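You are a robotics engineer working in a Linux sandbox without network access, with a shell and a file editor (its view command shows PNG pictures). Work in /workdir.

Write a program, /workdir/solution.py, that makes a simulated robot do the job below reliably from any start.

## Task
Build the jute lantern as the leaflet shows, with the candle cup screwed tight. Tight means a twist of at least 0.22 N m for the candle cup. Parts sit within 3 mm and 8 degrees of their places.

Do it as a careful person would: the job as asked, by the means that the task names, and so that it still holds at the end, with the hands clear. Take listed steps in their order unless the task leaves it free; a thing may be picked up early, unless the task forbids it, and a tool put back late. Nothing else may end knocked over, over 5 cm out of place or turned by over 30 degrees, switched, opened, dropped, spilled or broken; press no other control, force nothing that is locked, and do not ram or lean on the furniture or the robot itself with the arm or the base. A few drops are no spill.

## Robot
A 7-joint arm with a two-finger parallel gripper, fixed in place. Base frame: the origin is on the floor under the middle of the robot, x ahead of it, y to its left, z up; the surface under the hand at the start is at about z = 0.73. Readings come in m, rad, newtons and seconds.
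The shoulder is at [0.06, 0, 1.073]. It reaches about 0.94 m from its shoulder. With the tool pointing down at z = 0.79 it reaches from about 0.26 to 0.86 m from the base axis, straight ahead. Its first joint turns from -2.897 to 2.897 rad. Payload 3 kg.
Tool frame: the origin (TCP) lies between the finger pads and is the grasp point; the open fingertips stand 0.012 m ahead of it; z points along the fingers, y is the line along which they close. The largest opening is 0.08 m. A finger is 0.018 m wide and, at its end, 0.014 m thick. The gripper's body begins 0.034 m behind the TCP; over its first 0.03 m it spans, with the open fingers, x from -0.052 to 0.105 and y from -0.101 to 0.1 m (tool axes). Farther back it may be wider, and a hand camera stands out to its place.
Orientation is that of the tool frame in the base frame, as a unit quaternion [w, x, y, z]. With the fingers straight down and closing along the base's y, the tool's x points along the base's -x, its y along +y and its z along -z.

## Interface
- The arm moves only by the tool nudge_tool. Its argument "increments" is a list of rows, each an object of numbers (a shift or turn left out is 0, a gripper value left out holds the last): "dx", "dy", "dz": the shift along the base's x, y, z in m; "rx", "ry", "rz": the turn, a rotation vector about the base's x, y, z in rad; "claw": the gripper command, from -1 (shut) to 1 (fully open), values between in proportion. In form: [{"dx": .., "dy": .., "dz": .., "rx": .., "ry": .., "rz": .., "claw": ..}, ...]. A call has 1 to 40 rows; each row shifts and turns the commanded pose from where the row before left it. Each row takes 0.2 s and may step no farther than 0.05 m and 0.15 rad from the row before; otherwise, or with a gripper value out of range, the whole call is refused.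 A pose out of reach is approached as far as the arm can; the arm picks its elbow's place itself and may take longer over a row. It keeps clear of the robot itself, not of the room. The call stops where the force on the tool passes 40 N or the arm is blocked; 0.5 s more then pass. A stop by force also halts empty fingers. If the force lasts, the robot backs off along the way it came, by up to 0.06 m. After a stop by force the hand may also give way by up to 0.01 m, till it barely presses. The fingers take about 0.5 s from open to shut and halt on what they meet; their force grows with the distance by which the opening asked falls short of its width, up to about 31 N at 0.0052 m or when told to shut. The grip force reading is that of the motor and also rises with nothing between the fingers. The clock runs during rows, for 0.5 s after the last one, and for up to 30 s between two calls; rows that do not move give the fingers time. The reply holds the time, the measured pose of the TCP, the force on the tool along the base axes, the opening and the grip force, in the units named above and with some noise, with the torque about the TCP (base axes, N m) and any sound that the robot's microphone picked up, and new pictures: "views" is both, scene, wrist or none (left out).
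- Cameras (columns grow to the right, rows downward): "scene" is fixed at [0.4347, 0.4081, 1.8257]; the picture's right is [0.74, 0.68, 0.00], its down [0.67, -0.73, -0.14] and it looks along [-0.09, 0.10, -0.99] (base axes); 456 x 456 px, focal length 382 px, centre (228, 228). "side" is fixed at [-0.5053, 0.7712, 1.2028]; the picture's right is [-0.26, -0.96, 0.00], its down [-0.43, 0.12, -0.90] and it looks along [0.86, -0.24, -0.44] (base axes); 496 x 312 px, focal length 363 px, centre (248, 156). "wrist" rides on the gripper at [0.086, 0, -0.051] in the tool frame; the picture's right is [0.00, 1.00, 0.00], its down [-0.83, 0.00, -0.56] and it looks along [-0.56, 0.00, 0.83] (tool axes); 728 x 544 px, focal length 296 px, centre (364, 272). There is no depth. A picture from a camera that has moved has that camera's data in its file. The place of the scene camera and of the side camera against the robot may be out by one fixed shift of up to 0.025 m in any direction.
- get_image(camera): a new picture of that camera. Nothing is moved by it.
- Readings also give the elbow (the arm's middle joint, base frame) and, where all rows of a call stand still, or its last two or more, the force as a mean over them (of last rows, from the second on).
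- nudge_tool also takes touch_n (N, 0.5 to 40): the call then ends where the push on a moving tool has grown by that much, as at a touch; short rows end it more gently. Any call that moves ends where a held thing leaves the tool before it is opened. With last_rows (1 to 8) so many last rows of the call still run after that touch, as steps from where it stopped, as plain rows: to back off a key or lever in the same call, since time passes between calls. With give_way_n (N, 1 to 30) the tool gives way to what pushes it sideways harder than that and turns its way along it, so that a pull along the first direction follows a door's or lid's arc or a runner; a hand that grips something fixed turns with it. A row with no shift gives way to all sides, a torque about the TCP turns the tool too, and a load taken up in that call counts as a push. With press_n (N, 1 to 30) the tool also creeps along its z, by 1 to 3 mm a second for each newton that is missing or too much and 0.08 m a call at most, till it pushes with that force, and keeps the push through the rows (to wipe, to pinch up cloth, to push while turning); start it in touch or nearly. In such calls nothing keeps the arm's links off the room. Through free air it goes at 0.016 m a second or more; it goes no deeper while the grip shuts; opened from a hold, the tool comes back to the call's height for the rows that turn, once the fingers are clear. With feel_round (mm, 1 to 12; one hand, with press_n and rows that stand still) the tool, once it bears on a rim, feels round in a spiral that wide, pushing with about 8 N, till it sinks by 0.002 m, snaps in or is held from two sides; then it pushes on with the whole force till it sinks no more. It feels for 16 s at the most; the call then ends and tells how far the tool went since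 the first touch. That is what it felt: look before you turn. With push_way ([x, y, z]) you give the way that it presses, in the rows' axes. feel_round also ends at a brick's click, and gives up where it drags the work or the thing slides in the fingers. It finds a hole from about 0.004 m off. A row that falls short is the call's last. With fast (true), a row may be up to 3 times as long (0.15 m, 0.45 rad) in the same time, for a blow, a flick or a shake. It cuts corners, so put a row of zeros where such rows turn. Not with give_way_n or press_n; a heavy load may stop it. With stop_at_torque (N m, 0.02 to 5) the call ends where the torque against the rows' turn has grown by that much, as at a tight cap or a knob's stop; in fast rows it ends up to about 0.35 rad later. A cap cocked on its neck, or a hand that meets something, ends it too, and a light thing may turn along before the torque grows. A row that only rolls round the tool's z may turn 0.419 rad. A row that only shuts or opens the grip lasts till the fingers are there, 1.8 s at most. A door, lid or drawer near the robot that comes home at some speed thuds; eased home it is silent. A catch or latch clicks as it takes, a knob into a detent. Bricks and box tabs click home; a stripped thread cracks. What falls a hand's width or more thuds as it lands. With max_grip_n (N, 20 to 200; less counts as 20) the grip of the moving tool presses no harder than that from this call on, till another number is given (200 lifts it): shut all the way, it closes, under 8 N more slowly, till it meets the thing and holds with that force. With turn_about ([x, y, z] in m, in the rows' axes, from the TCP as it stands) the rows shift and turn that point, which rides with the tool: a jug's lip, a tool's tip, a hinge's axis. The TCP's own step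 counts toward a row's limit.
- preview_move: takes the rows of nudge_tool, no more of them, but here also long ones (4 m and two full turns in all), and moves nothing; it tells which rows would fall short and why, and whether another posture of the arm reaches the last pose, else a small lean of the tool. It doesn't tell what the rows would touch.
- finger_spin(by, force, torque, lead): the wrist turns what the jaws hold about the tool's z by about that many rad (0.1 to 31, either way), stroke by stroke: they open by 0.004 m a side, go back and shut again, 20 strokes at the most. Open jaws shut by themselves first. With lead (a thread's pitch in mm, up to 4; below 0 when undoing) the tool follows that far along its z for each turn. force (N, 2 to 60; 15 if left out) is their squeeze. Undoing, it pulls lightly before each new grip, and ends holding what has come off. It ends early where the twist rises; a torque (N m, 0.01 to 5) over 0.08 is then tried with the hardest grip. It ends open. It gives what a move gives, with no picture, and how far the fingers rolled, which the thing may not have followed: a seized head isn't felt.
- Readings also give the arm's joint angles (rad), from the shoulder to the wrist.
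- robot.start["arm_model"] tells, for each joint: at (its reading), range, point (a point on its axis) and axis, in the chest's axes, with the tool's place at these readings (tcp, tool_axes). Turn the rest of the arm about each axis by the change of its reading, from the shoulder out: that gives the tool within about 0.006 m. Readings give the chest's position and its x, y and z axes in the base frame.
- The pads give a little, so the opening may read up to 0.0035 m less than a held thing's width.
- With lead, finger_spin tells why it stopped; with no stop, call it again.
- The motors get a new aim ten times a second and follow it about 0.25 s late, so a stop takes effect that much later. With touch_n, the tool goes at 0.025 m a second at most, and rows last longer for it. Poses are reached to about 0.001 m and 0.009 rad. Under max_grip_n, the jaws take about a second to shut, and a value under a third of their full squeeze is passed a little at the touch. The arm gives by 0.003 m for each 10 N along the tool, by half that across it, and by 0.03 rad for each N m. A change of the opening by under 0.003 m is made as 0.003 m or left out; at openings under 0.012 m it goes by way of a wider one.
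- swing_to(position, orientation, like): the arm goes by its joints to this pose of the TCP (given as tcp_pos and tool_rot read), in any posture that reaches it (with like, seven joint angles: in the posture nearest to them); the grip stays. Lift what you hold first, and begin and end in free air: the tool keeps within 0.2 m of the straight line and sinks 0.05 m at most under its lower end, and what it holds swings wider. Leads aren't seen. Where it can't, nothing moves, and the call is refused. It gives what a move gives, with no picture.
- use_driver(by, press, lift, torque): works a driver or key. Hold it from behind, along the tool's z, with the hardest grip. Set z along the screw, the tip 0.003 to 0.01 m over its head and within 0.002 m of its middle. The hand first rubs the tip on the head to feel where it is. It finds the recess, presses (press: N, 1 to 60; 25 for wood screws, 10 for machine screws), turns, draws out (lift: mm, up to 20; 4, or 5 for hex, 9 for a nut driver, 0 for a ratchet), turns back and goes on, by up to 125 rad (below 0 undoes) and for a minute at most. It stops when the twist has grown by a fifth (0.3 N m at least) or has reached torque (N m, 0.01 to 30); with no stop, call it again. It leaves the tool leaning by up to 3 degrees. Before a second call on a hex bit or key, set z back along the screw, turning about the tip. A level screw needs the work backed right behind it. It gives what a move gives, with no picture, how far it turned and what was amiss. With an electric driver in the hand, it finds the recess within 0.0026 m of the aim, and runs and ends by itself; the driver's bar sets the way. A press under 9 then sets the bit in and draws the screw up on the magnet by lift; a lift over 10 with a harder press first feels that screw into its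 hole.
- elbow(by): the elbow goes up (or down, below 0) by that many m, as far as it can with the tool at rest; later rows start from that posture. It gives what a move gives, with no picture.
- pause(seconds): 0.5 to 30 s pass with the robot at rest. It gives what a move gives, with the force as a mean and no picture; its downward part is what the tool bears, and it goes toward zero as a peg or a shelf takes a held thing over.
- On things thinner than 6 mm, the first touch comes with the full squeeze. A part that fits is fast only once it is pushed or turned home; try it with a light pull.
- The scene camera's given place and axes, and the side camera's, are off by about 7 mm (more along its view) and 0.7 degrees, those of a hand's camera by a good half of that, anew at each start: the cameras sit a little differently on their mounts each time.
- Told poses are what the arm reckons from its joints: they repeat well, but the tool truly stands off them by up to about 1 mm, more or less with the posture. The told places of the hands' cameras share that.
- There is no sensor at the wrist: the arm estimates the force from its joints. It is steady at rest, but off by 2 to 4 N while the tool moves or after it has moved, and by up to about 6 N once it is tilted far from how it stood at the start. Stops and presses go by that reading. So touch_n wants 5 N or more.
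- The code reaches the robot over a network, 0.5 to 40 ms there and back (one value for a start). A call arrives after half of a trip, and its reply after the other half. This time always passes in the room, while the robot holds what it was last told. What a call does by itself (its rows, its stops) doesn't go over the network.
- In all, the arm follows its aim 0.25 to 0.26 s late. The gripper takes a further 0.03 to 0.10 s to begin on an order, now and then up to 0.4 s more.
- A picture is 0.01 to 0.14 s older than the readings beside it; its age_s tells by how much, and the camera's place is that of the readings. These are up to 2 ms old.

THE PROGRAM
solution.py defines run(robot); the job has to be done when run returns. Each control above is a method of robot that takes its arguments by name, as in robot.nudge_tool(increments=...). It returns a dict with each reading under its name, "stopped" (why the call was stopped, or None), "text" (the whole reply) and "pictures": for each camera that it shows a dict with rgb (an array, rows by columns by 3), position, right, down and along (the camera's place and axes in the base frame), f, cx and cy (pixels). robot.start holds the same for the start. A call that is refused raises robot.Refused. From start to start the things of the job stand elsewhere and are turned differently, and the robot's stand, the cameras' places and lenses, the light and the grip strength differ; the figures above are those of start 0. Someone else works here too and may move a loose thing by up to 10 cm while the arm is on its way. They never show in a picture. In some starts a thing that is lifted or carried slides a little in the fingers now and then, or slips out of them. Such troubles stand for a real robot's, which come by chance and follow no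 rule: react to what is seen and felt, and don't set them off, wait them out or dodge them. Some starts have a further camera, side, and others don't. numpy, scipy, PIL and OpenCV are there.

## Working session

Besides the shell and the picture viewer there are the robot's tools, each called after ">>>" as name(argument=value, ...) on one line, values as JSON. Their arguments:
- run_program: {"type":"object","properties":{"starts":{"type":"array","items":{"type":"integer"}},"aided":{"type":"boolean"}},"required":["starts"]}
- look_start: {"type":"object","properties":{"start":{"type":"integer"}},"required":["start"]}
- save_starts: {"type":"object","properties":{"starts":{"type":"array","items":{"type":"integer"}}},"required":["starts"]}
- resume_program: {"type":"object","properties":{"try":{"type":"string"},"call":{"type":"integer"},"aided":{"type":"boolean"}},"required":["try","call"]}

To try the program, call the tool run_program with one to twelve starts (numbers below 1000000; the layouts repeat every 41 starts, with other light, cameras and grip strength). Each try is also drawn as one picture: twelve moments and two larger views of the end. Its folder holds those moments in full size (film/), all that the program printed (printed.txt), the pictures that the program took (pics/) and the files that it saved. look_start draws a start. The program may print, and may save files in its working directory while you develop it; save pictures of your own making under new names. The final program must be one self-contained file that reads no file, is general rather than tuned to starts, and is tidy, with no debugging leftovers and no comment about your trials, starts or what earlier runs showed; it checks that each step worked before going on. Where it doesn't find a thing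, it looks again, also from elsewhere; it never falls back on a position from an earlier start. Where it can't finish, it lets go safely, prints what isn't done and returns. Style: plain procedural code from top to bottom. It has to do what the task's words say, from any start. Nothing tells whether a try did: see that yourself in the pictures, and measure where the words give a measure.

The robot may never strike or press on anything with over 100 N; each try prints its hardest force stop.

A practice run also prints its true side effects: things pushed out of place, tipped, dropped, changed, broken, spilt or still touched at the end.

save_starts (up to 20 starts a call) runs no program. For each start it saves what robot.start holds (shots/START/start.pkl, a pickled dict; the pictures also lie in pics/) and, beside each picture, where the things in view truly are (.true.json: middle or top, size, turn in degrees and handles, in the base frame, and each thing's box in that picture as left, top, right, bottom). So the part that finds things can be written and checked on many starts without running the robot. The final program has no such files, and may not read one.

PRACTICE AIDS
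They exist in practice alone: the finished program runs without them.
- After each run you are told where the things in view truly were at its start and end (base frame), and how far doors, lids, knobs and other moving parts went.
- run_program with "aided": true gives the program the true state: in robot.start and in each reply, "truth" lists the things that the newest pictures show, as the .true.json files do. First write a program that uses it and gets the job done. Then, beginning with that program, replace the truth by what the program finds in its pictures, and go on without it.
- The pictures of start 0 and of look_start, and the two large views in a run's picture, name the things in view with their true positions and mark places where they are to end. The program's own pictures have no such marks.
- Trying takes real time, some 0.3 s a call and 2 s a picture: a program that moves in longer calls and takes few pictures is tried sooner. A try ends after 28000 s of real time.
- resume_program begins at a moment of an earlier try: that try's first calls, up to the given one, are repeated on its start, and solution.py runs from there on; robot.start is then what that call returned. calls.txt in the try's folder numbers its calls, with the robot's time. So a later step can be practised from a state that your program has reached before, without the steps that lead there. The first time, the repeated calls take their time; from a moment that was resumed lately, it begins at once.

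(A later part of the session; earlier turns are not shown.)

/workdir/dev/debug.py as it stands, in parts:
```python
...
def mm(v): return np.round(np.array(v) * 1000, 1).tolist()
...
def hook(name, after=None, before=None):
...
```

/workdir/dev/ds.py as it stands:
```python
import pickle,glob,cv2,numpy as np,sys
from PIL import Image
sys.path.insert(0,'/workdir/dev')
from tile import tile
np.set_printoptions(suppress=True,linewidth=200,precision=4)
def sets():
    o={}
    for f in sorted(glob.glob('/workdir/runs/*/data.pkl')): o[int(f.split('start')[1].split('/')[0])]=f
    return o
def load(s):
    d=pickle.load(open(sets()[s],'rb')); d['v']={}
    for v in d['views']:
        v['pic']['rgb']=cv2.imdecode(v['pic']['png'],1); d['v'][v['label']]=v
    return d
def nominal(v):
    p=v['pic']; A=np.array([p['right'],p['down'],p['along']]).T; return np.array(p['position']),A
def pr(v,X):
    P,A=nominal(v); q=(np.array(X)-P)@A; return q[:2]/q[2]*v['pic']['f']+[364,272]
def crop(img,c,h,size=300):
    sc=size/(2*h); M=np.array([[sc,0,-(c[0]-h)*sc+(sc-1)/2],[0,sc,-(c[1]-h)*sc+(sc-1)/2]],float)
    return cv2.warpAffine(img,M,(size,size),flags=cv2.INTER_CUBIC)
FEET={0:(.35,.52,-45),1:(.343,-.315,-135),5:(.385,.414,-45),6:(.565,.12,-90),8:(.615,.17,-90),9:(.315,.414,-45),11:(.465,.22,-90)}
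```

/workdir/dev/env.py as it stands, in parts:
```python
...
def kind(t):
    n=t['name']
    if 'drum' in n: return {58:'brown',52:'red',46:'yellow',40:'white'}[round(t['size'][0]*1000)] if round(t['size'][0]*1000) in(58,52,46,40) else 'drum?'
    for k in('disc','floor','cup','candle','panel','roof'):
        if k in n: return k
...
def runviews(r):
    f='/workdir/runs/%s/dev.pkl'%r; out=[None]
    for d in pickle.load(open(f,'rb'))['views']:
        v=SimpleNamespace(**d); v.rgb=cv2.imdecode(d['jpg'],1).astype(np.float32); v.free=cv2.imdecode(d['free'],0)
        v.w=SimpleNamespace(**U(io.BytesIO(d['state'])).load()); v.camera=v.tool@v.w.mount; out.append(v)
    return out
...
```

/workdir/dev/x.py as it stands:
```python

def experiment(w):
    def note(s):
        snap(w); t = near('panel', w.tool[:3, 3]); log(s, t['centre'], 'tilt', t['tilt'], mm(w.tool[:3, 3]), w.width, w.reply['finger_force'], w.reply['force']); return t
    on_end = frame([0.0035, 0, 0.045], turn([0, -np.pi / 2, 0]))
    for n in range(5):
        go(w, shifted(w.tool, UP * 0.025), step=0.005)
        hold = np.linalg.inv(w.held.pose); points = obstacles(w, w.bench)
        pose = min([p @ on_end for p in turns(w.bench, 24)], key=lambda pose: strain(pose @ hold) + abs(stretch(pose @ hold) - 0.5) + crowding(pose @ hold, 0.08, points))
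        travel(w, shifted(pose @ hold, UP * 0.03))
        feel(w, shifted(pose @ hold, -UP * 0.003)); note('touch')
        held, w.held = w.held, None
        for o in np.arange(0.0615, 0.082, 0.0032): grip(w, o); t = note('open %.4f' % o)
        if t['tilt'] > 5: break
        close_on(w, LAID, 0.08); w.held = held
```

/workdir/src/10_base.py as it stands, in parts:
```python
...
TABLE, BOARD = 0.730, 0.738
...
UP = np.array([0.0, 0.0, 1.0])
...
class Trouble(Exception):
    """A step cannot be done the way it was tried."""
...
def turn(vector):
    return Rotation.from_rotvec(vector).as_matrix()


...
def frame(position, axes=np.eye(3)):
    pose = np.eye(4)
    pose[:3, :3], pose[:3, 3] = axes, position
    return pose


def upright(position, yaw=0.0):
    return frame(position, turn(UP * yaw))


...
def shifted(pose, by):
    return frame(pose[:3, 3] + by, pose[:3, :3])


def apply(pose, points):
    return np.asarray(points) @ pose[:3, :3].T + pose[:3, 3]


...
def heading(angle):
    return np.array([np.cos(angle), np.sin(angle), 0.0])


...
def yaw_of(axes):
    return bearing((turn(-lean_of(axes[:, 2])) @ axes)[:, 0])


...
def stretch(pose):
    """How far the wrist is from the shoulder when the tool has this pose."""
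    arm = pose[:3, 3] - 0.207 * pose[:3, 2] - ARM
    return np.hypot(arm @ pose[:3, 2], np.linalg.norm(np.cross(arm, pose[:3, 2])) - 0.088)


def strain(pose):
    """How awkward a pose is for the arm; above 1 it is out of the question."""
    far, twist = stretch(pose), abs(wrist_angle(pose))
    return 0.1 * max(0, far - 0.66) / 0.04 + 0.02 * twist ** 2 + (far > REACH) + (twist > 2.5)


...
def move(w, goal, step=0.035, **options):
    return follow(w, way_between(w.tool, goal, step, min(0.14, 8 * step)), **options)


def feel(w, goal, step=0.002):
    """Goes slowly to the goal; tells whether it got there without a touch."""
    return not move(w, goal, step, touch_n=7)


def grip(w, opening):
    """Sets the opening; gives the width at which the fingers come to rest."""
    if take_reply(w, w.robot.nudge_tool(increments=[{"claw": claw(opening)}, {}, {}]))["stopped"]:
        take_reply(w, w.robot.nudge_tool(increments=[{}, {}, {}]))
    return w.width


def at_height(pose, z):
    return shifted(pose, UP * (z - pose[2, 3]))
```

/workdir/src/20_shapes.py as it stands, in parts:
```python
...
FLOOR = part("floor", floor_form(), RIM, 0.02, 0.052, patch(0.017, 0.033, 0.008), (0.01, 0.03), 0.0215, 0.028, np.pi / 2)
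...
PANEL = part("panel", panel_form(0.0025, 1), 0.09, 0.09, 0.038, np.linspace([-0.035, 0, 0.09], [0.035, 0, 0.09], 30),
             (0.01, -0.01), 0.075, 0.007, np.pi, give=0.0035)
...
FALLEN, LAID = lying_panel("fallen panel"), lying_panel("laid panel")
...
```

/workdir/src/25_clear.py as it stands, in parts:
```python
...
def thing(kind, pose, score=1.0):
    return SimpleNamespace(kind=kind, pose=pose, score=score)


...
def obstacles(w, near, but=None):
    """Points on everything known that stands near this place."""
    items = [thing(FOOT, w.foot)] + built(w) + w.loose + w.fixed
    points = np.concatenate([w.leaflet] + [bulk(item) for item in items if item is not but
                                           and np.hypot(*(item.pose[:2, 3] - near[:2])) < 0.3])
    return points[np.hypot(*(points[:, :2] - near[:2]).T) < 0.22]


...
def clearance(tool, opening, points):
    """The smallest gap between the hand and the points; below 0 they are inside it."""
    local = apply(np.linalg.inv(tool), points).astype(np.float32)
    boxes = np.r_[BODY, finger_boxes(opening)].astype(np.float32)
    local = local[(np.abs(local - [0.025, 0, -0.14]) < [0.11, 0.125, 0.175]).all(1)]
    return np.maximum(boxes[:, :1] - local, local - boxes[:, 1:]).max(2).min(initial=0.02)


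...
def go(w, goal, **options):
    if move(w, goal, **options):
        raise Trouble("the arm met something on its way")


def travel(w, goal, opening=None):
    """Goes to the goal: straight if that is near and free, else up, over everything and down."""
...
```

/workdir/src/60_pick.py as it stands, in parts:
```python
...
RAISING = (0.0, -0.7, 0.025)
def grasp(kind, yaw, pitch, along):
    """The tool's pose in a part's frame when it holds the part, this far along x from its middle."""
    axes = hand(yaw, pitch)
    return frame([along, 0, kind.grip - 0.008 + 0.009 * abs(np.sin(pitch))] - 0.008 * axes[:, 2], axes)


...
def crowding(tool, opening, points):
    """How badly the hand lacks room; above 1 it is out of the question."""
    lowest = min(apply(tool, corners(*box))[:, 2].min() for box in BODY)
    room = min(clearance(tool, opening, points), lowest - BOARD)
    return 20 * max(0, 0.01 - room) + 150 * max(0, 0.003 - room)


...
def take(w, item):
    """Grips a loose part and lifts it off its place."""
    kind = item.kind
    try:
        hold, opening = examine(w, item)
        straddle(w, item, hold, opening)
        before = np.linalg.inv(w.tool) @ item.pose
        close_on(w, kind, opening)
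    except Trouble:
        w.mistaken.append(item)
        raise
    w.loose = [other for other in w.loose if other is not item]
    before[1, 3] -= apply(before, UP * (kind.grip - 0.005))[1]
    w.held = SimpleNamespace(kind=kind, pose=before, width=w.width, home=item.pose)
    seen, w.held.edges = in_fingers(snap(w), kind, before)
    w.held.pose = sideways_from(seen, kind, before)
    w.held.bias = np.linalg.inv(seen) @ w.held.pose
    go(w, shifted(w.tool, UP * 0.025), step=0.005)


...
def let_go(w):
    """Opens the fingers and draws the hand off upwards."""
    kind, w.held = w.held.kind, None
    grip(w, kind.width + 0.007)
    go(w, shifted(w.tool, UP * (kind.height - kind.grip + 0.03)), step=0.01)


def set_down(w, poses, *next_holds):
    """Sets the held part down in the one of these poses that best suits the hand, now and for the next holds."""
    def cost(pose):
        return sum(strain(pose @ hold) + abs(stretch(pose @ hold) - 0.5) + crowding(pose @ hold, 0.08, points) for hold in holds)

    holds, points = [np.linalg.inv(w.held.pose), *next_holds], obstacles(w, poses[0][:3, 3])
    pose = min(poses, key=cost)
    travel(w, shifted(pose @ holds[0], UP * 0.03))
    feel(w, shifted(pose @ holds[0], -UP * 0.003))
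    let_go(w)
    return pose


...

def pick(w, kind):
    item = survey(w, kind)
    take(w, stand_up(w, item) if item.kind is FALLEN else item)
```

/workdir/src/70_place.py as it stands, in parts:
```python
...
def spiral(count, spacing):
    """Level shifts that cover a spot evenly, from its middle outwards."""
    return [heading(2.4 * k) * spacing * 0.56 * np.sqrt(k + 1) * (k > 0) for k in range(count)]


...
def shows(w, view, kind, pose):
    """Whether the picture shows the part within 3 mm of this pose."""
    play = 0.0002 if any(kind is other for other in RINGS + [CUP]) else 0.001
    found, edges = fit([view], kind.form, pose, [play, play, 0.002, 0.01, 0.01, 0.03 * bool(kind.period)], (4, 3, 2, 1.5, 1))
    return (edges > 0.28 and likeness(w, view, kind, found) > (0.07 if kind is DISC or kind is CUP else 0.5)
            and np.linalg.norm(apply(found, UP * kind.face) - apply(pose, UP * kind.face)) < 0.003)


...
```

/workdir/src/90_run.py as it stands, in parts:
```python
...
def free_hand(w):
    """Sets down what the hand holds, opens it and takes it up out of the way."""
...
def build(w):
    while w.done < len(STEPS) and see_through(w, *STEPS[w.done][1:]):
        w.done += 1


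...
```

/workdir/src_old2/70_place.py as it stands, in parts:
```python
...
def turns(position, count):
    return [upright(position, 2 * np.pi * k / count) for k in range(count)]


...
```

```bash
cd /workdir; cat src/70*.py src/90*.py; cat dev/debug.py; cat dev/inject.py; cat dev/x_drop2.py
```

```text
# ---------------------------------------------------------------- putting a part on the lantern

def locate(w, views):
    """Measures where the lantern stands: by its floor once that is on, before by its rod and top ring."""
    parts = built(w)
    views = [without(view, parts[len(RINGS) + 1:] + ([thing(w.held.kind, view.tool @ w.held.pose)] if w.held else []))
             for view in views]
    if len(parts) > len(RINGS):
        seat = w.built[len(RINGS)].pose
        pose, edges = max((fit(views, FLOOR.form, w.foot @ upright([0, 0, 0], yaw) @ seat,
                               [0.002, 0.002, 0.001, 0.003, 0.003, 0.02], (5, 3, 2, 1.5, 1, 1))
                           for yaw in (0, 0.08, -0.08, -0.16, -0.24)), key=lambda entry: entry[1])
        pose = pose @ np.linalg.inv(seat)
    else:
        stack = BASE + sum(item.kind.height for item in parts)
        rod = [(0.0069, stack + 0.002, SHOULDER - 0.001)] * 2 * (stack < SHOULDER - 0.01)
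        form = shape(ring(0.0647, 0.022)[::4], ring(0.0021, STUD), ring(0.0061, SHOULDER), light=0.4,
                     barrels=rod + [(0.0029, TENON + 0.001, STUD - 0.002)] * 4)
        pose, edges = fit(views, form, w.foot, [0.002, 0.002, 0.001, 0.002, 0.002, 0], (5, 3, 2, 1.5, 1, 1))
    if edges < 0.2:
        raise Trouble("the lantern is not where it was")
    w.foot = pose


def measure_tenon(w):
    """Turns the foot's frame so that it is square with the tenon."""
    top, side, views = apply(w.foot, UP * TENON), side_of(w.foot[:3, 3]), []
    for yaw in side + np.arange(8) * np.pi / 16 - 0.2:
        travel(w, frame(top + 0.04 * heading(yaw) + UP * 0.002, hand(yaw)), 0.08)
        views.append(snap(w))
    locate(w, views)
    w.foot = max((fit(views, SQUARE, w.foot @ upright([0, 0, 0], yaw), [0.0002, 0.0002, 0.0002, 0, 0, 0.1], (2, 1.5, 1, 1))
                  for yaw in np.arange(0, np.pi / 2, 0.13)), key=lambda entry: entry[1])[0]


def line_up(w, seats, gap, near):
    """Brings the held part over the handiest of its seats (poses in the foot's frame) and measures both.

    They are measured gap apart and end near apart. Gives the seat and the tool's pose for it. The floor hides the
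    rod from the camera, so with it in the hand it is only checked that the lantern stands where it was measured.
    """
    def tool_for(seat):
        return w.foot @ seat @ np.linalg.inv(w.held.pose)

    seat = w.aim = min(seats, key=lambda seat: strain(tool_for(seat)))
    over = shifted(tool_for(seat), UP * gap)
    aside = 0.1 if w.held.kind is FLOOR else 0.06
    travel(w, within_reach(shifted(over, -aside * unit(over[:3, 0] * [1, 1, 0]))))
    first = snap(w)
    go(w, over, step=0.015)
    second = snap(w)
    check_grip(w, second)
    if w.held.kind is not FLOOR:
        locate(w, [first, second])
    elif not shows(w, first, WHITE, built(w)[-1].pose):
        raise Trouble("the lantern is not where it was")
    for height in gap, near:
        go(w, shifted(tool_for(seat), UP * height), step=0.005)
    return seat, tool_for(seat)


def spiral(count, spacing):
    """Level shifts that cover a spot evenly, from its middle outwards."""
    return [heading(2.4 * k) * spacing * 0.56 * np.sqrt(k + 1) * (k > 0) for k in range(count)]


def insert(w, goal, mouth, depth, tries):
    """Lowers the tool to the goal; where the part catches, it rises a little and tries the next of these changes.

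    The narrow way begins mouth over the goal; the part is in when it is less than depth over the goal.
    """
    for change in tries:
        aim = frame(goal[:3, 3] + change[:3, 3], change[:3, :3] @ goal[:3, :3])
        move(w, at_height(aim, max(w.tool[2, 3] + 0.002, goal[2, 3] + mouth + 0.002)), 0.002)
        if feel(w, aim, 0.0012) or w.tool[2, 3] < goal[2, 3] + depth:
            return
    raise Trouble(f"the {w.held.kind.name} does not go in")


def shows(w, view, kind, pose):
    """Whether the picture shows the part within 3 mm of this pose."""
    play = 0.0002 if any(kind is other for other in RINGS + [CUP]) else 0.001
    found, edges = fit([view], kind.form, pose, [play, play, 0.002, 0.01, 0.01, 0.03 * bool(kind.period)], (4, 3, 2, 1.5, 1))
    return (edges > 0.28 and likeness(w, view, kind, found) > (0.07 if kind is DISC or kind is CUP else 0.5)
            and np.linalg.norm(apply(found, UP * kind.face) - apply(pose, UP * kind.face)) < 0.003)


def look_at(w, kind, pose, yaw, distance):
    """A picture of a part's place on the lantern, with the camera looking towards yaw."""
    top = apply(pose, UP * kind.face)
    travel(w, lifted_clear(w, facing(w, hand(yaw), top, distance, 0.6), 0.08, [thing(kind, pose)]), 0.08)
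    return snap(w)


def is_seated(w, kind, seat):
    """Looks, from up to three sides, whether the part is on its seat."""
    pose, side = w.foot @ seat, side_of(w.foot[:3, 3])
    return any(shows(w, look_at(w, kind, pose, yaw, 0.17), kind, pose)
               for yaw in (yaw_of(w.tool[:3, :3] @ FLIP), side, side + 1.6))


def stuck_on_lantern(w, kind, seat):
    """A list with the part in it, if it has stayed on the lantern beside or above its seat."""
    pose, side = w.foot @ seat, side_of(w.foot[:3, 3])
    views = [look_at(w, kind, pose, side + turn_by, 0.22) for turn_by in (2.0, 1.0, 0.0, -1.0)]
    places = [apply(pose, UP * rise) for rise in np.arange(0, max(0.02, TENON - seat[2, 3]), 0.016)]
    return [item for item in rummage(w, views, kind, 0.42, places) if all(shows(w, view, kind, item.pose) for view in views)]


def confirm(w, kind, seat):
    if not is_seated(w, kind, seat):
        raise Trouble(f"the {kind.name} is not on its seat")
    w.built.append(thing(kind, seat))


def thread_ring(w, kind):
    """Takes a drum or disc as far down the rod as the hand can follow, and lets it slide home."""
    pick(w, kind)
    height = BASE + sum(item.kind.height for item in w.built)
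    seat, goal = line_up(w, turns(UP * height, 16), STUD - height + 0.03, STUD - height + 0.004)
    lowest = max(goal[2, 3], apply(w.foot, UP * STUD)[2] - 0.03)
    mouth = goal[2, 3] + SHOULDER - height - lowest
    insert(w, at_height(goal, lowest), mouth, mouth - 0.005, [frame(shift) for shift in spiral(12, 0.0012)])
    let_go(w)
    confirm(w, kind, seat)


def fit_floor(w, kind):
    measure_tenon(w)
    pick(w, kind)
    if w.bench is None:
        w.bench = w.held.home[:3, 3]
    seat, goal = line_up(w, turns(UP * SHOULDER, 4), 0.06, STUD - SHOULDER + 0.004)
    tries = [upright(shift, yaw) for yaw in (0, 0.06, -0.06) for shift in spiral(12, 0.0006)]
    insert(w, shifted(goal, -UP * 0.002), TENON - SHOULDER + 0.002, 0.005, tries)
    let_go(w)
    confirm(w, kind, seat)


def set_cup(w, kind):
    """Stands the cup on the start of the stud's thread."""
    pick(w, kind)
    seat, goal = line_up(w, turns(UP * (TENON + 0.0045), 16), 0.045, 0.013)
    insert(w, shifted(goal, -UP * 0.004), 0.011, 0.007, [frame(shift) for shift in spiral(12, 0.0012)])
    let_go(w)
    confirm(w, kind, seat)


def straddle_cup(w, turn_by):
    """Brings the open fingers round the cup, upright and centred on the stud."""
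    centre = apply(w.foot, UP * (TENON + CUP.grip + 0.002))
    pose = frame(centre, hand(side_of(centre) + turn_by))
    if np.linalg.norm(w.tool[:3, 3] - centre) > 0.01:
        travel(w, shifted(pose, UP * 0.04), 0.06)
        locate(w, [snap(w)])
        pose[:2, 3] = apply(w.foot, UP * TENON)[:2]
    go(w, pose, step=0.012, opening=0.06)


def tighten_cup(w, kind):
    """Spins the cup down its thread until the twist rises, and draws it tight."""
    seat, start = upright(UP * TENON), yaw_of(w.foot[:3, :3])
    for _ in range(9):
        straddle_cup(w, 0.8)
        if take_reply(w, w.robot.finger_spin(by=6.3, force=20, torque=0.3, lead=1.0))["stopped"]:
            go(w, shifted(w.tool, UP * 0.035), step=0.01, opening=0.06)
            if is_seated(w, kind, seat) and draw_tight(w, start):
                w.built[-1].pose = seat
                return
    raise Trouble("the candle cup does not come tight")


def draw_tight(w, start):
    """Turns the cup on until the whole lantern turns with it, which takes well over the twist asked for."""
    straddle_cup(w, 2.0)
    grip(w, 0.0)
    for _ in range(10):
        locate(w, [snap(w)])
        missing = 0.16 - wrap(start - yaw_of(w.foot[:3, :3]))
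        if missing < 0:
            break
        follow(w, [frame(w.tool[:3, 3], turn(-UP * angle) @ w.tool[:3, :3]) for angle in np.arange(0.05, missing + 0.11, 0.05)])
    grip(w, 0.06)
    go(w, shifted(w.tool, UP * 0.035), step=0.01)
    return missing < 0


def set_candle(w, kind):
    pick(w, kind)
    seat, goal = line_up(w, turns(UP * (TENON + 0.0115), 16), 0.04, 0.019)
    insert(w, shifted(goal, -UP * 0.003), 0.016, 0.007, [frame(shift) for shift in spiral(15, 0.001)])
    let_go(w)
    confirm(w, kind, seat)


def set_panel(w, kind):
    pick(w, kind)
    side = (0, 2, 1, 3)[sum(item.kind is PANEL for item in w.built)] * np.pi / 2
    place = heading(side) * SLOT + UP * (SHOULDER + 0.0055)
    seat, goal = line_up(w, [upright(place, side + way * np.pi / 2) for way in (-1, 1)], 0.1, 0.019)
    insert(w, shifted(goal, -UP * 0.003), 0.016, 0.007, [frame(shift) for shift in spiral(25, 0.0007)])
    let_go(w)
    confirm(w, kind, seat)


def set_roof(w, kind):
    pick(w, kind)
    seat, goal = line_up(w, turns(UP * (SHOULDER + 0.0955 - 0.008), 4), 0.04, 0.015)
    insert(w, shifted(goal, -UP * 0.003), 0.012, 0.007, [frame(shift) for shift in spiral(12, 0.002)])
    let_go(w)
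    confirm(w, kind, seat)


# ---------------------------------------------------------------- the job

STEPS = ([("find", FOOT, get_bearings)] + [("thread", kind, thread_ring) for kind in RINGS]
         + [("fit", FLOOR, fit_floor), ("put on", CUP, set_cup), ("tighten", CUP, tighten_cup), ("put in", CANDLE, set_candle)]
         + [("slot in", PANEL, set_panel)] * 4 + [("put on", ROOF, set_roof)])


def free_hand(w):
    """Sets down what the hand holds, opens it and takes it up out of the way."""
    if w.held:
        feel(w, shifted(w.tool, UP * 0.04))
        set_down(w, [w.held.home])
    grip(w, min(0.08, w.width + 0.01))
    feel(w, within_reach(at_height(w.tool, max(w.tool[2, 3] + 0.01, 1.03))), 0.005)


def recover(w, kind):
    """Gets ready for another attempt, with everything to be looked for afresh; tells if the part is on its seat."""
    if w.held:
        w.aim = None
    free_hand(w)
    w.loose = []
    if kind is not FOOT:
        find_lantern_again(w)
    if w.aim is not None:
        if is_seated(w, kind, w.aim):
            w.built.append(thing(kind, w.aim))
            return True
        w.loose = stuck_on_lantern(w, kind, w.aim)
        w.aim = w.aim if w.loose else None
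    return False


def see_through(w, kind, step):
    """Does a step, and tries it again if it goes wrong; tells whether it is done."""
    w.aim = None
    for attempt in range(8):
        try:
            if not (attempt and recover(w, kind)):
                step(w, kind)
            return True
        except Trouble as trouble:
            print(f"Setback: {trouble}.")
    return False


def build(w):
    while w.done < len(STEPS) and see_through(w, *STEPS[w.done][1:]):
        w.done += 1


def run(robot):
    w = SimpleNamespace(robot=robot, done=0, held=None, aim=None, bench=None, built=[], loose=[], fixed=[], mistaken=[],
                        leaflet=np.zeros((0, 3)), foot=frame([0, 0, 0]))
    picture = take_reply(w, robot.start)["pictures"]["wrist"]
    w.mount = w.told_mount = np.linalg.inv(w.tool) @ frame(picture["position"], camera_axes(picture))
    build(w)
    try:
        free_hand(w)
    except Trouble as trouble:
        print(f"The hand is not clear, because {trouble}.")
    undone = [f"{verb} the {kind.name}" for verb, kind, _ in STEPS[w.done:]]
    print(f"Not done: {', '.join(undone)}." if undone else "The lantern is built.")


# ================================================================ development hooks
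import pickle, base64, time, zlib, traceback
np.set_printoptions(suppress=True, linewidth=200, precision=4)
D = SimpleNamespace(calls=0, views=[], log=open('log.txt', 'w'), truth={}, fits=[], t0=time.time())
KINDS = {k.name: k for k in (FOOT, BROWN, RED, YELLOW, WHITE, DISC, FLOOR, CUP, CANDLE, PANEL, ROOF, PEG, FALLEN, LAID)}
def mm(v): return np.round(np.array(v) * 1000, 1).tolist()
def log(*a):
    print(f'[{D.calls} v{len(D.views)}]', *a, file=D.log); D.log.flush()
class P(pickle.Pickler):
    def persistent_id(s, o):
        if isinstance(o, SimpleNamespace) and hasattr(o, 'paint') and KINDS.get(o.name) is o: return o.name
class U(pickle.Unpickler):
    def persistent_load(s, n): return KINDS[n]
def dumps(o):
    import io; b = io.BytesIO(); P(b).dump(o); return b.getvalue()
def loads(b):
    import io; return U(io.BytesIO(b)).load()
def state(w): return dumps({k: v for k, v in vars(w).items() if k not in ('robot', 'reply')})
class Counting:
    def __init__(s, r): s.r = r; s.start = r.start; s.Refused = r.Refused
    def __getattr__(s, n):
        f = getattr(s.r, n)
        def g(**k):
            D.calls += 1; r = f(**k)
            if r.get('heard'): log('HEARD', r['heard'])
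            if n != 'nudge_tool' and 'tcp_pos' in r: log(n, k if n != 'swing_to' else '', r['stopped'], r['tcp_pos'], r.get('fingers rolled'), np.round(r['joint angles'], 2))
            elif r['stopped'] and 'stop_at_torque' not in k: log('  stop', r['stopped'][:60] if 'changed by' not in r['stopped'] else '', r['tcp_pos'], r['force'], r['grip_width'])
            if r.get('truth') and r.get('pictures'): D.truth = r['truth']['things'] if isinstance(r['truth'], dict) else r['truth']
            return r
        return g
_snap = snap
def snap(w):
    v = _snap(w)
    D.views.append(dict(jpg=cv2.imencode('.png', v.rgb.astype(np.uint8))[1], tool=v.tool, camera=v.camera, f=v.f, centre=v.centre,
                        free=cv2.imencode('.png', v.free)[1], width=w.width, by=traceback.extract_stack()[-2].name, state=state(w), truth=D.truth, call=D.calls))
    return v
_fit = fit
def fit(*a, **k):
    r = _fit(*a, **k); D.fits.append(r); return r
_like = likeness
def likeness(*a):
    D.like = _like(*a); return D.like
def near(name, p):
    T = [t for t in D.truth if name.split()[-1] in t['name']]
    if not T: return None
    t = min(T, key=lambda t: np.linalg.norm(np.array(t['centre']) - p))
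    return t
def err(kind, pose):
    c = apply(pose, UP * kind.height / 2); t = near(kind.name, c)
    if not t: return ''
    return 'err %s yaw %.1f' % (mm(c - t['centre']), np.degrees(wrap(yaw_of(pose[:3, :3]) - np.radians(t['yaw']), kind.period or 1e-9)))
def hook(name, after=None, before=None):
    f = globals()[name]
    def g(w, *a, **k):
        b = before(w, *a) if before else None
        try: r = f(w, *a, **k)
        except Trouble as e:
            log('TROUBLE in', name, e, 'last fit', round(D.fits[-1][1], 2) if D.fits else ''); raise
        if after and after(w, r, b, *a): log(name, after(w, r, b, *a))
        return r
    globals()[name] = g
E_ = lambda n=1: 'e=%.2f' % max(f[1] for f in D.fits[-n:])
hook('get_bearings', lambda w, r, b, k: f"{E_()} foot {mm(w.foot[:3,3])} mount {mm((np.linalg.inv(w.told_mount)@w.mount)[:3,3])} depth {np.degrees(bearing(w.depth)):.1f} leaflet {len(w.leaflet)}")
hook('survey', lambda w, r, b, k: '' if b == D.calls else ' '.join(f"{i.kind.name.split()[0] if 'drum' in i.kind.name else i.kind.name.split()[-1]}{np.round(i.pose[:2,3]*1000).astype(int).tolist()}".replace(' ','')+'%d'%(100*i.score) for i in w.loose), lambda w, k: D.calls)
hook('examine', lambda w, r, b, i: f"{i.kind.name} {E_(7)} at {mm(i.pose[:3,3])} lean {np.degrees(np.linalg.norm(lean_of(i.pose[:3,2]))):.1f} {err(i.kind,i.pose)} pitch {np.degrees(np.arccos(min(1,-r[0][2,2]))):.0f} open {r[1]:.3f} wrist {wrist_angle(w.tool):.1f} room {mm(clearance(i.pose@r[0],r[1],obstacles(w,i.pose[:3,3],but=i)))}")
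hook('take', lambda w, r, b, k: f"{E_()} bias {mm(w.held.bias[:3,3])} width {mm(w.width)} f {w.reply['finger_force']} inhand {mm(w.held.pose[:3,3])} j {np.round(w.reply['joint angles'],1)}")
def _cg(w, r, b, v):
    best = max(D.fits[b[1]:], key=lambda e: e[1]); s = np.linalg.inv(v.tool) @ best[0] @ w.held.bias; k = w.held.kind
    return f"e={best[1]:.2f} n={len(D.fits)-b[1]} slide {mm(apply(s,UP*k.face)-apply(b[0],UP*k.face))} twist {np.degrees(turn_of(s[:3,:3]@b[0][:3,:3].T)).round(1)} {err(k,v.tool@w.held.pose)}"
hook('check_grip', _cg, lambda w, v: (w.held.pose.copy(), len(D.fits)))
hook('locate', lambda w, r, b, v: f"{E_(5 if len(w.built) > 7 else 1)} top {mm(apply(w.foot,UP*TENON))} moved {mm(apply(w.foot,UP*TENON)-apply(b,UP*TENON))} yaw {np.degrees(yaw_of(w.foot[:3,:3])):.1f} lean {np.degrees(lean_of(w.foot[:3,2])[:2]).round(2)}", lambda w, v: w.foot.copy())
hook('measure_tenon', lambda w, r, b: f"yaw {np.degrees(yaw_of(w.foot[:3,:3])):.1f} true {(near('foot',w.foot[:3,3]) or {}).get('yaw')}")
hook('insert', lambda w, r, b, g, *a: f"calls {D.calls-b} off {mm(w.tool[:3,3]-g[:3,3])} F {w.reply['force']}", lambda w, *a: D.calls)
hook('is_seated', lambda w, r, b, k, s, *a: f"{r} {k.name} views {len(D.views)-b} like {D.like:.2f} {E_()} off {mm(apply(D.fits[-1][0],UP*k.face)-apply(w.foot@s,UP*k.face))} {err(k,w.foot@s)} t={w.reply['t']:.0f} real={time.time()-D.t0:.0f}", lambda w, *a: len(D.views))
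hook('draw_tight', lambda w, r, b, s: f"{r} turned {np.degrees(s-yaw_of(w.foot[:3,:3])):.1f} {[(t['name'][-4:],t['yaw']) for t in D.truth if t['name'][-4:] in (' cup','loor','foot')]}")
hook('find_lantern_again', lambda w, r, b: f'{mm(w.foot[:3,3])}')
hook('set_down', lambda w, r, b, *a: f"{mm(r[:3,3])} F {w.reply['force']} j {np.round(w.reply['joint angles'],1)}")
hook('rummage', lambda w, r, b, v, k, *a: f"{k.name} " + ' '.join('%.2f@%s lean %.0f' % (i.score, mm(i.pose[:3,3]), np.degrees(np.linalg.norm(lean_of(i.pose[:3,2])))) for i in sorted(r, key=lambda i: -i.score)[:1]) + ' .')
STATES = {}
def _step(f):
    def g(w, kind):
        STATES[D.calls] = state(w); log('=====', w.done, kind.name); return f(w, kind)
    return g
STEPS = [(v, k, _step(globals()[f.__name__])) for v, k, f in STEPS]
_run = run
def run(robot):
    robot = Counting(robot)
    try:
        if 'RESUME' in globals():
            D.calls = RESUME[0]; w = SimpleNamespace(**loads(zlib.decompress(base64.b64decode(RESUME[1]))), robot=robot); w.done = getattr(w, 'done', len(w.built) + 1 + (len(w.built) > 8)); take_reply(w, robot.start); w.bench = getattr(w, 'bench', globals().get('BENCH'))
            globals().get('experiment', build)(w)
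        else: _run(robot)
    except Exception: print(traceback.format_exc()[-100:]); log(traceback.format_exc()[-100:] if 'Trouble' in traceback.format_exc()[-150:] else traceback.format_exc()[-900:])
    finally: pickle.dump(dict(views=D.views, states=STATES), open('dev.pkl', 'wb'))
hook('grip', lambda w, r, b, o: f"to {mm(o)} width {mm(r)} f {w.reply['finger_force']} F {w.reply['force']}" if o < 0.002 and (r > 0.06 or r < 0.002) else '')
hook('stuck_on_lantern', lambda w, r, b, *a: f'{len(r)} .')

# ---- practice only: lets the held part go at a chosen row of the carry
D.drop = None
_getattr = Counting.__getattr__
def _inj(s, n):
    g = _getattr(s, n)
    if n != 'nudge_tool': return g
    def h(**k):
        if D.drop is not None and getattr(D, 'w', None) and D.w.held:
            rows = k['increments']
            if D.drop < len(rows):
                rows = [dict(r) for r in rows[:D.drop + 3]]; rows[D.drop]['claw'] = claw(min(0.08, D.w.held.width + 0.012)); k['increments'] = rows + [{}] * 2
                log('INJECT', D.w.held.kind.name, 'row', D.drop, mm(D.w.tool[:3, 3])); D.drop = None; D.w.held.width = 1.0
            else: D.drop -= len(rows)
        return g(**k)
    return h
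Counting.__getattr__ = _inj
def brief(t): return t and f"{t['name'][-6:]} {t['centre']} yaw {t['yaw']} tilt {t['tilt']} z {t['foot_top_z']}"
def shortcut(w):
    """bearings, floor, cup, candle without the drums"""
    global shows
    D.w = w
    see_through(w, FOOT, STEPS[0][2]); h = BASE
    for k in RINGS: w.built.append(thing(k, upright(UP * h))); h += k.height
    _s = shows; shows = lambda w, v, k, p: k is WHITE or _s(w, v, k, p)
    for w.done in (8, 9, 10, 11): see_through(w, *STEPS[w.done][1:])
    w.done = 12

# ---- practice only: lets the held part go at a chosen row of the carry
D.drop = None
_getattr = Counting.__getattr__
def _inj(s, n):
    g = _getattr(s, n)
    if n != 'nudge_tool': return g
    def h(**k):
        if D.drop is not None and getattr(D, 'w', None) and D.w.held:
            rows = k['increments']
            if D.drop < len(rows):
                rows = [dict(r) for r in rows[:D.drop + 3]]; rows[D.drop]['claw'] = claw(min(0.08, D.w.held.width + 0.012)); k['increments'] = rows + [{}] * 2
                log('INJECT', D.w.held.kind.name, 'row', D.drop, mm(D.w.tool[:3, 3])); D.drop = None; D.w.held.width = 1.0
            else: D.drop -= len(rows)
        return g(**k)
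    return h
Counting.__getattr__ = _inj
def brief(t): return t and f"{t['name'][-6:]} {t['centre']} yaw {t['yaw']} tilt {t['tilt']} z {t['foot_top_z']}"
def shortcut(w):
    """bearings, floor, cup, candle without the drums"""
    global shows
    D.w = w
    see_through(w, FOOT, STEPS[0][2]); h = BASE
    for k in RINGS: w.built.append(thing(k, upright(UP * h))); h += k.height
    _s = shows; shows = lambda w, v, k, p: k is WHITE or _s(w, v, k, p)
    for w.done in (8, 9, 10, 11): see_through(w, *STEPS[w.done][1:])
    w.done = 12
def build(w):
    shortcut(w)
    dice = np.random.default_rng(int(abs(w.foot[0, 3]) * 1e5))
    for n in range(4):
        D.drop = int(dice.integers(10, 42))
        try: STEPS[12][2](w, PANEL)
        except Trouble as e:
            w.held = None; free_hand(w); before = w.tool[:3, 3].copy()
            look_down(w, before, 0.8, 0.42)
            T = [t for t in D.truth if 'panel' in t['name'] and (t['tilt'] > 3 or t['centre'][2] > 0.79)]
            log('DROPPED', ' | '.join(brief(t) for t in T))
            T = [t for t in T if all(np.linalg.norm(np.array(t['centre']) - c) > 0.01 for c in getattr(D, 'seen', []))]
            for t in T[:1]:
                D.seen = getattr(D, 'seen', []) + [np.array(t['centre'])]
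                look_down(w, np.array(t['centre']), 2.0); look_down(w, np.array(t['centre']), 0.3, 0.27)
    STATES[D.calls] = state(w); log('===== end', mm(w.foot[:3, 3]))
    w.done = len(STEPS)
```

```bash
cd /workdir; ls -t dev | head -12; ls runs | tail -8; cat $(ls -t dev/x_*.py | head -1); tail -40 runs/041*/log.txt | cut -c1-220
```

```text
x.py
debug.py
x_res.py
sum.py
env.py
t_rum.py
x_drop2.py
inject.py
x_drop.py
t_peg.py
t_ten.py
t_f2.py
034_start1
035_start5
036_start12
037_start12
038_start12
039_start12
040_start12
041_start12

def experiment(w):
    w.loose = []; w.done = 12; w.held = None
    if w.bench is None: w.bench = np.array(B)
    build(w); free_hand(w)
[313 v0]   stop  [0.565, -0.0221, 0.8143] [0.2, 0.2, 0.5] 0.062
[314 v1] touch [0.562, -0.011, 0.783] tilt 0 [565.0, -22.0, 814.3] 0.062 23.4 [0.1, 0.2, 0.4]
[316 v2] open 0.0615 [0.562, -0.011, 0.783] tilt 0 [564.9, -22.1, 814.3] 0.0636 15.4 [1.0, 0.1, 2.1]
[318 v3] open 0.0647 [0.562, -0.011, 0.783] tilt 0 [564.9, -22.2, 814.5] 0.066 9.8 [0.9, 0.1, 2.1]
[320 v3]   stop stopped in row 1: the held thing left the tool; the commande [0.5653, -0.0224, 0.814] [-0.2, -0.5, -0.1] 0.0676
[320 v4] open 0.0679 [0.562, -0.011, 0.783] tilt 0 [565.3, -22.4, 814.0] 0.0676 0.1 [-0.2, -0.5, -0.1]
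[322 v5] open 0.0711 [0.562, -0.011, 0.783] tilt 0 [565.3, -22.4, 814.0] 0.0712 3.3 [-0.1, -0.6, 0.1]
[324 v6] open 0.0743 [0.562, -0.012, 0.783] tilt 1 [565.4, -22.4, 814.2] 0.0744 1.2 [0.3, -0.5, 0.5]
[326 v7] open 0.0775 [0.563, -0.012, 0.783] tilt 1 [565.4, -22.4, 814.2] 0.0776 0.1 [-0.1, -0.5, 0.0]
[328 v8] open 0.0807 [0.563, -0.012, 0.783] tilt 1 [565.4, -22.4, 814.2] 0.0776 0.0 [-0.1, -0.5, -0.1]
[334 v8]   stop  [0.565, -0.0225, 0.8144] [-0.6, -0.5, 1.8] 0.0624
[335 v9] touch [0.562, -0.012, 0.783] tilt 1 [565.0, -22.5, 814.4] 0.0624 24.3 [-0.4, -0.4, 1.2]
[337 v10] open 0.0615 [0.562, -0.012, 0.783] tilt 1 [565.1, -22.5, 814.4] 0.0636 15.7 [-0.3, -0.3, 0.8]
[339 v11] open 0.0647 [0.563, -0.015, 0.783] tilt 5 [565.0, -22.5, 814.8] 0.066 9.5 [0.7, -1.1, 3.8]
[341 v12] open 0.0679 [0.575, -0.058, 0.742] tilt 90 [565.4, -21.8, 813.7] 0.0676 0.0 [-0.1, -0.2, -0.2]
[343 v13] open 0.0711 [0.575, -0.058, 0.742] tilt 90 [565.3, -21.8, 813.7] 0.0716 0.1 [0.1, -0.1, -0.2]
[345 v14] open 0.0743 [0.575, -0.058, 0.742] tilt 90 [565.3, -21.8, 813.7] 0.0744 0.0 [0.0, -0.2, -0.2]
[347 v15] open 0.0775 [0.575, -0.058, 0.742] tilt 90 [565.4, -21.8, 813.7] 0.0776 0.1 [0.0, -0.1, -0.2]
[349 v16] open 0.0807 [0.575, -0.058, 0.742] tilt 90 [565.3, -21.8, 813.7] 0.0776 0.1 [0.0, -0.2, -0.2]
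```

```bash
cd /workdir; cat dev/x_res.py; cat dev/env.py | head -60; grep -n "=====\|examine\|INJECT\|DROPPED\|set_down" runs/037_start12/log.txt | cut -c1-200 | tail -30; grep -n "=====\|examine\|INJECT\|DROPPED\|set_down" runs/036_start12/log.txt | cut -c1-200 | tail -30
```

```text
def experiment(w):
    w.loose = []; w.done = 12; w.held = None
    if w.bench is None: w.bench = np.array(B)
    build(w); free_hand(w)
import glob,sys
sys.path.insert(0,'/workdir/dev')
from ds import *
for _f in sorted(glob.glob('/workdir/src/*.py')): exec(compile(open(_f).read(),_f,'exec'))
NOM=frame([0.0861,0,-0.0525],np.array([[0,1,0],[-0.8269,0,-0.5624],[-0.5624,0,0.8269]]).T)
_u,_,_vt=np.linalg.svd(NOM[:3,:3]); NOM[:3,:3]=_u@_vt
def mk(v,mount=NOM): return make_view(SimpleNamespace(tool=v['tool'],width=v['width'],mount=mount,told_mount=NOM),v['pic'])
import os
MOUNTS=pickle.load(open('/workdir/dev/mounts.pkl','rb')) if os.path.exists('/workdir/dev/mounts.pkl') else {}
def kind(t):
    n=t['name']
    if 'drum' in n: return {58:'brown',52:'red',46:'yellow',40:'white'}[round(t['size'][0]*1000)] if round(t['size'][0]*1000) in(58,52,46,40) else 'drum?'
    for k in('disc','floor','cup','candle','panel','roof'):
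        if k in n: return k
def partviews(kinds,starts=None):
    for s in starts or sorted(sets()):
        d=load(s)
        for k,t in enumerate(d['parts']):
            if kind(t) in kinds:
                V=[mk(d['v']['part%s%d'%(a,k)],MOUNTS[s]) for a in 'AB']
                if np.linalg.norm(V[1].tool[:2,3]-t['centre'][:2])<.005: yield s,t,V

def overlay(view,form,pose,size=400,h=None,c=None,show=True):
    pts,px,n,dark=outline(view,form,pose)
    if not len(px): return np.zeros((size,size,3),np.uint8)
    if c is None: c=(px.min(0)+px.max(0))/2
    if h is None: h=(px.max(0)-px.min(0)).max()/2*1.15+6
    img=view.rgb.copy(); img[view.free==0]*=0.75
    im=crop(np.clip(img*min(2.0,150/max(40,crop(img,c,h,20).mean())),0,255).astype(np.uint8),c,h,size); sc=size/(2*h)
    off,cl=nearest_edges(view,form,px,n,dark,1)
    for p,o,k in zip(px,off,cl):
        q=(p-c+h)*sc+(sc-1)/2
        if show: cv2.circle(im,tuple((q*16).astype(int).tolist()),14,(0,255,0) if k>.3 and abs(o)<.7 else (255,0,0) if k>.3 else (0,100,255),-1,cv2.LINE_AA,4)
    return im

import io
KINDS = {k.name: k for k in (FOOT, BROWN, RED, YELLOW, WHITE, DISC, FLOOR, CUP, CANDLE, PANEL, ROOF, PEG, FALLEN, LAID)}
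class U(pickle.Unpickler):
    def persistent_load(s, n): return KINDS[n]
def runviews(r):
    f='/workdir/runs/%s/dev.pkl'%r; out=[None]
    for d in pickle.load(open(f,'rb'))['views']:
        v=SimpleNamespace(**d); v.rgb=cv2.imdecode(d['jpg'],1).astype(np.float32); v.free=cv2.imdecode(d['free'],0)
        v.w=SimpleNamespace(**U(io.BytesIO(d['state'])).load()); v.camera=v.tool@v.w.mount; out.append(v)
    return out
def u8(a): return a.clip(0,255).astype(np.uint8)
def mm(v): return np.round(np.array(v) * 1000, 1).tolist()
1:[159 v0] ===== 12 panel
2:[164 v2] examine panel e=0.58 at [676.4, -59.3, 737.9] lean 0.0 err [0.4, -0.3, -0.1] yaw -0.4 pitch 0 open 0.015 wrist 0.8 room 11.899999618530273
4:[171 v3] INJECT panel row 5 [675.8, -58.7, 1049.0]
10:[191 v11] ===== 12 panel
13:[208 v17] examine panel e=0.62 at [665.7, -198.9, 737.7] lean 0.0 err [-0.3, 0.1, -0.3] yaw -0.4 pitch 0 open 0.015 wrist 1.0 room 11.5
19:[228 v21] ===== 13 panel
20:[233 v23] examine panel e=0.47 at [715.6, -202.6, 737.9] lean 0.0 err [-0.4, 0.4, -0.1] yaw -0.6 pitch 0 open 0.023 wrist 1.0 room 20.0
27:[253 v27] ===== 14 panel
28:[258 v29] examine panel e=0.54 at [726.2, -62.8, 737.4] lean 0.0 err [0.2, 0.2, -0.6] yaw -0.4 pitch 0 open 0.023 wrist 0.8 room 20.0
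34:[278 v33] ===== 15 panel
35:[285 v35] examine fallen panel e=0.72 at [622.1, 47.3, 735.3] lean 7.9 err [0.1, -0.2, -0.2] yaw -90.0 pitch 0 open 0.080 wrist 0.4 room 3.5999999046325684
39:[296 v36] ===== 15 panel
42:[315 v42] examine fallen panel e=0.70 at [621.5, 49.9, 735.1] lean 7.5 err [-0.5, 0.3, -0.5] yaw 89.9 pitch 0 open 0.080 wrist 0.4 room 1.899999976158142
46:[326 v43] ===== 15 panel
50:[347 v49] examine fallen panel e=0.73 at [622.1, 51.2, 735.0] lean 7.5 err [0.1, 0.7, -0.6] yaw -89.8 pitch 11 open 0.080 wrist 0.4 room 8.899999618530273
54:[354 v50] ===== 15 panel
58:[375 v56] examine fallen panel e=0.71 at [622.2, 51.0, 734.7] lean 7.4 err [0.2, 0.5, -0.8] yaw -89.9 pitch 11 open 0.080 wrist 0.4 room 20.0
62:[386 v57] ===== 15 panel
65:[405 v63] examine fallen panel e=0.71 at [622.5, 52.7, 734.4] lean 7.2 err [-0.5, 0.2, -1.1] yaw 89.5 pitch 11 open 0.080 wrist 0.4 room 11.300000190734863
69:[416 v64] ===== 15 panel
72:[435 v70] examine fallen panel e=0.70 at [621.5, 54.2, 734.7] lean 7.2 err [-0.5, -0.4, -0.8] yaw 89.4 pitch 11 open 0.080 wrist 0.4 room 20.0
77:[451 v72] ===== 15 panel
80:[470 v78] examine fallen panel e=0.75 at [621.5, 54.8, 734.6] lean 7.1 err [-0.5, 0.3, -0.9] yaw -89.9 pitch 11 open 0.080 wrist 0.5 room 20.0
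85:[481 v79] ===== 15 panel
88:[500 v85] examine fallen panel e=0.73 at [621.0, 55.3, 734.6] lean 7.1 err [0.1, 0.7, -0.9] yaw 89.8 pitch 11 open 0.080 wrist 0.5 room 13.199999809265137
1:[159 v0] ===== 12 panel
2:[164 v2] examine panel e=0.49 at [676.6, -59.4, 738.2] lean 0.0 err [0.6, -0.4, 0.2] yaw 0.2 pitch 0 open 0.015 wrist 0.8 room 11.5
4:[171 v3] INJECT panel row 5 [676.6, -59.4, 1048.4]
9:[191 v10] ===== 12 panel
10:[195 v12] examine panel e=0.40 at [663.0, 133.0, 866.1] lean 2.5 err [-21.0, 9.8, 136.0] yaw -2.6 pitch 0 open 0.023 wrist 0.4 room 13.300000190734863
16:[219 v19] ===== 12 panel
17:[225 v21] TROUBLE in examine the panel does not look right from close by last fit 0.25
22:[245 v28] ===== 12 panel
23:[247 v29] TROUBLE in examine the panel is not where it was seen last fit 0.2
28:[266 v36] ===== 12 panel
29:[271 v38] TROUBLE in examine the panel does not look right from close by last fit 0.25
34:[290 v45] ===== 12 panel
35:[294 v47] examine panel e=0.34 at [657.8, 109.9, 903.6] lean 11.0 err [-19.7, -13.6, 172.7] yaw -4.0 pitch 0 open 0.023 wrist 0.4 room 20.0
41:[318 v54] ===== 12 panel
42:[323 v56] TROUBLE in examine the panel does not look right from close by last fit 0.24
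47:[342 v63] ===== 12 panel
48:[348 v65] TROUBLE in examine the panel does not look right from close by last fit 0.22
```

```bash
cd /workdir; python - <<'P'
import re
def sub(f,a,b):
    s=open(f).read(); assert s.count(a)==1,(f,a,s.count(a)); open(f,'w').write(s.replace(a,b))
f='src/60_pick.py'
s=open(f).read()
i=s.index('def set_down('); j=s.index('def pick(')
s=s[:i]+'''def spiral(count, spacing):
    """Level shifts that cover a spot evenly, from its middle outwards."""
    return [heading(2.4 * k) * spacing * 0.56 * np.sqrt(k + 1) * (k > 0) for k in range(count)]


def insert(w, goal, mouth, depth, tries):
    """Lowers the tool to the goal; where the part catches, it rises a little and tries the next of these changes.

    The narrow way begins mouth over the goal; the part is in when it is less than depth over the goal.
    """
    for change in tries:
        aim = frame(goal[:3, 3] + change[:3, 3], change[:3, :3] @ goal[:3, :3])
        move(w, at_height(aim, max(w.tool[2, 3] + 0.002, goal[2, 3] + mouth + 0.002)), 0.002)
        if feel(w, aim, 0.0012) or w.tool[2, 3] < goal[2, 3] + depth:
            return
    raise Trouble(f"the {w.held.kind.name} does not go in")


def carry_over(w, poses, *next_holds):
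    """Carries the held part over the pose that best suits the hand, now and for the next holds.

    Gives that pose and the tool's pose for it.
    """
    def cost(pose):
        points = obstacles(w, pose[:3, 3])
        return sum(strain(pose @ hold) + abs(stretch(pose @ hold) - 0.5) + crowding(pose @ hold, 0.08, points)
                   for hold in holds)

    holds = [np.linalg.inv(w.held.pose), *next_holds]
    pose = min(poses, key=cost)
    travel(w, shifted(pose @ holds[0], UP * 0.03))
    return pose, pose @ holds[0]


def set_down(w, poses, *next_holds):
    pose, goal = carry_over(w, poses, *next_holds)
    feel(w, shifted(goal, -UP * 0.003))
    let_go(w)
    return pose


def homes(w, kind):
    """The places on the boards from which parts of this kind have been taken."""
    return [upright(item.pose[:3, 3] * [1, 1, 0] + UP * BOARD, yaw_of(item.pose[:3, :3]))
            for item in w.taken if item.kind is kind and item.pose[2, 3] < BOARD + 0.004]


def stand_up(w, item):
    """Lays a fallen panel where the floor stood, grips it there at a slant, and swings it into an empty rack."""
    take(w, item)
    take(w, thing(LAID, set_down(w, turns(homes(w, FLOOR)[0][:3, 3], 24), grasp(LAID, *RAISING))))
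    on_end = frame([0, 0.0035, 0.045], turn([0, 0, np.pi / 2]) @ turn([0, -np.pi / 2, 0]))
    pose, goal = carry_over(w, [rack @ way @ on_end for rack in homes(w, PANEL) for way in turns([0, 0, 0], 2)])
    tries = [frame(pose[:3, 2] * 0.001 * shift) for shift in sorted(range(-6, 7), key=abs)]
    insert(w, shifted(goal, -UP * 0.002), 0.014, 0.006, tries)
    w.held = None
    grip(w, 0.08)
    go(w, w.tool @ frame([0, 0, -0.05]), step=0.01)
    return thing(PANEL, pose @ np.linalg.inv(on_end))


'''+s[j:]
open(f,'w').write(s)
sub(f,"    w.loose = [other for other in w.loose if other is not item]\n","    w.loose = [other for other in w.loose if other is not item]\n    w.taken.append(item)\n")
f='src/70_place.py'
s=open(f).read()
i=s.index('def spiral('); j=s.index('def shows(')
open(f,'w').write(s[:i]+s[j:])
sub(f,"    if w.bench is None:\n        w.bench = w.held.home[:3, 3]\n","")
sub('src/90_run.py',"bench=None, built=[], loose=[], fixed=[], mistaken=[],","built=[], loose=[], fixed=[], taken=[], mistaken=[],")
sub('dev/debug.py',"w.bench = getattr(w, 'bench', globals().get('BENCH'))","w.taken = getattr(w, 'taken', [])")
P
python - <<'P'
import sys; sys.path.insert(0,'/workdir/dev')
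from env import *
V=runviews('037_start12'); seen=[]
for v in V[1:]:
    h=v.w.held
    if h and v.by=='take' and h.kind is PANEL: seen.append(h.home.round(5).tolist())
print(len(seen), V[-1].w.bench)
open('/workdir/dev/x.py','w').write('''
def experiment(w):
    w.taken = [thing(FLOOR, frame(%r))] + [thing(PANEL, np.array(p)) for p in %r]
    w.loose = []; w.done = 15; w.held = None
    build(w); free_hand(w)
hook('carry_over', lambda w, r, b, *a: f"{mm(r[0][:3,3])} tool {mm(r[1][:3,3])} z {r[1][:3,2]} room {mm(clearance(r[1],0.08,obstacles(w,r[0][:3,3])))} strain {strain(r[1]):.2f}")
'''%(list(map(float,V[-1].w.bench)),seen))
on_end = frame([0, 0.0035, 0.045], turn([0, 0, np.pi / 2]) @ turn([0, -np.pi / 2, 0])); print(on_end.round(4), apply(on_end,[[0.045,0,0.0035],[-0.045,0.038,0.0035]]))
P
./build.sh runs/037_start12 278 dev/x.py
```

```text
4 [ 0.5614 -0.0104  0.7376]
[[ 0.     -1.     -0.      0.    ]
 [ 0.      0.     -1.      0.0035]
 [ 1.      0.      0.      0.045 ]
 [ 0.      0.      0.      1.    ]] [[-0.     0.     0.09 ]
 [-0.038 -0.     0.   ]]
```

>>> resume_program(try="037_start12", call=278, aided=true)

```text
start 12: the program ran to its end; ended at 783 s after 103 calls; force stops 0; side effects: none; picture: runs/042_start12/film.png
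truly, at the start (base frame, m): wound drum middle [0.66, 0.392, 0.749], turned -30.0 degrees; walnut disc middle [0.52, 0.515, 0.743], turned -114.0 degrees; wound drum middle [0.556, 0.582, 0.749], turned 2.0 degrees; walnut disc middle [0.584, 0.485, 0.743], turned -28.0 degrees; wound drum middle [0.473, 0.591, 0.748], turned -114.0 degrees; walnut disc middle [0.5, 0.342, 0.743], turned -105.0 degrees; wound drum middle [0.558, 0.399, 0.747], turned -16.0 degrees; slotted lantern floor middle [0.562, -0.01, 0.748], turned -115.0 degrees; battery candle middle [0.57, -0.243, 0.764], turned 146.0 degrees; wound shade panel middle [0.676, -0.059, 0.783], turned -94.0 degrees; wound shade panel middle [0.726, -0.063, 0.783], turned -94.0 degrees; wound shade panel middle [0.666, -0.199, 0.783], turned -94.0 degrees; wound shade panel middle [0.716, -0.203, 0.783], turned -94.0 degrees; lantern roof middle [0.46, -0.172, 0.756], turned -100.0 degrees; candle cup middle [0.605, -0.125, 0.75], turned -173.0 degrees; shade board middle [0.586, -0.123, 0.739], turned -94.0 degrees
truly, at the end (base frame, m): wound drum middle [0.66, 0.392, 0.749], turned -30.0 degrees; walnut disc middle [0.52, 0.515, 0.743], turned -114.0 degrees; wound drum middle [0.556, 0.582, 0.749], turned 2.0 degrees; walnut disc middle [0.584, 0.485, 0.743], turned -28.0 degrees; wound drum middle [0.473, 0.591, 0.748], turned -114.0 degrees; walnut disc middle [0.5, 0.342, 0.743], turned -105.0 degrees; wound drum middle [0.558, 0.399, 0.747], turned -16.0 degrees; slotted lantern floor middle [0.614, 0.17, 0.874], turned -101.0 degrees; battery candle middle [0.615, 0.17, 0.924], turned -158.0 degrees; wound shade panel middle [0.606, 0.128, 0.915], turned -11.0 degrees; wound shade panel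 middle [0.623, 0.212, 0.915], turned 169.0 degrees; wound shade panel middle [0.655, 0.163, 0.915], turned -101.0 degrees; wound shade panel middle [0.573, 0.177, 0.915], turned -101.0 degrees; lantern roof middle [0.616, 0.17, 0.969], turned -101.0 degrees; candle cup middle [0.614, 0.17, 0.898], turned -91.0 degrees; lantern foot middle [0.614, 0.17, 0.813], turned -96.0 degrees
```

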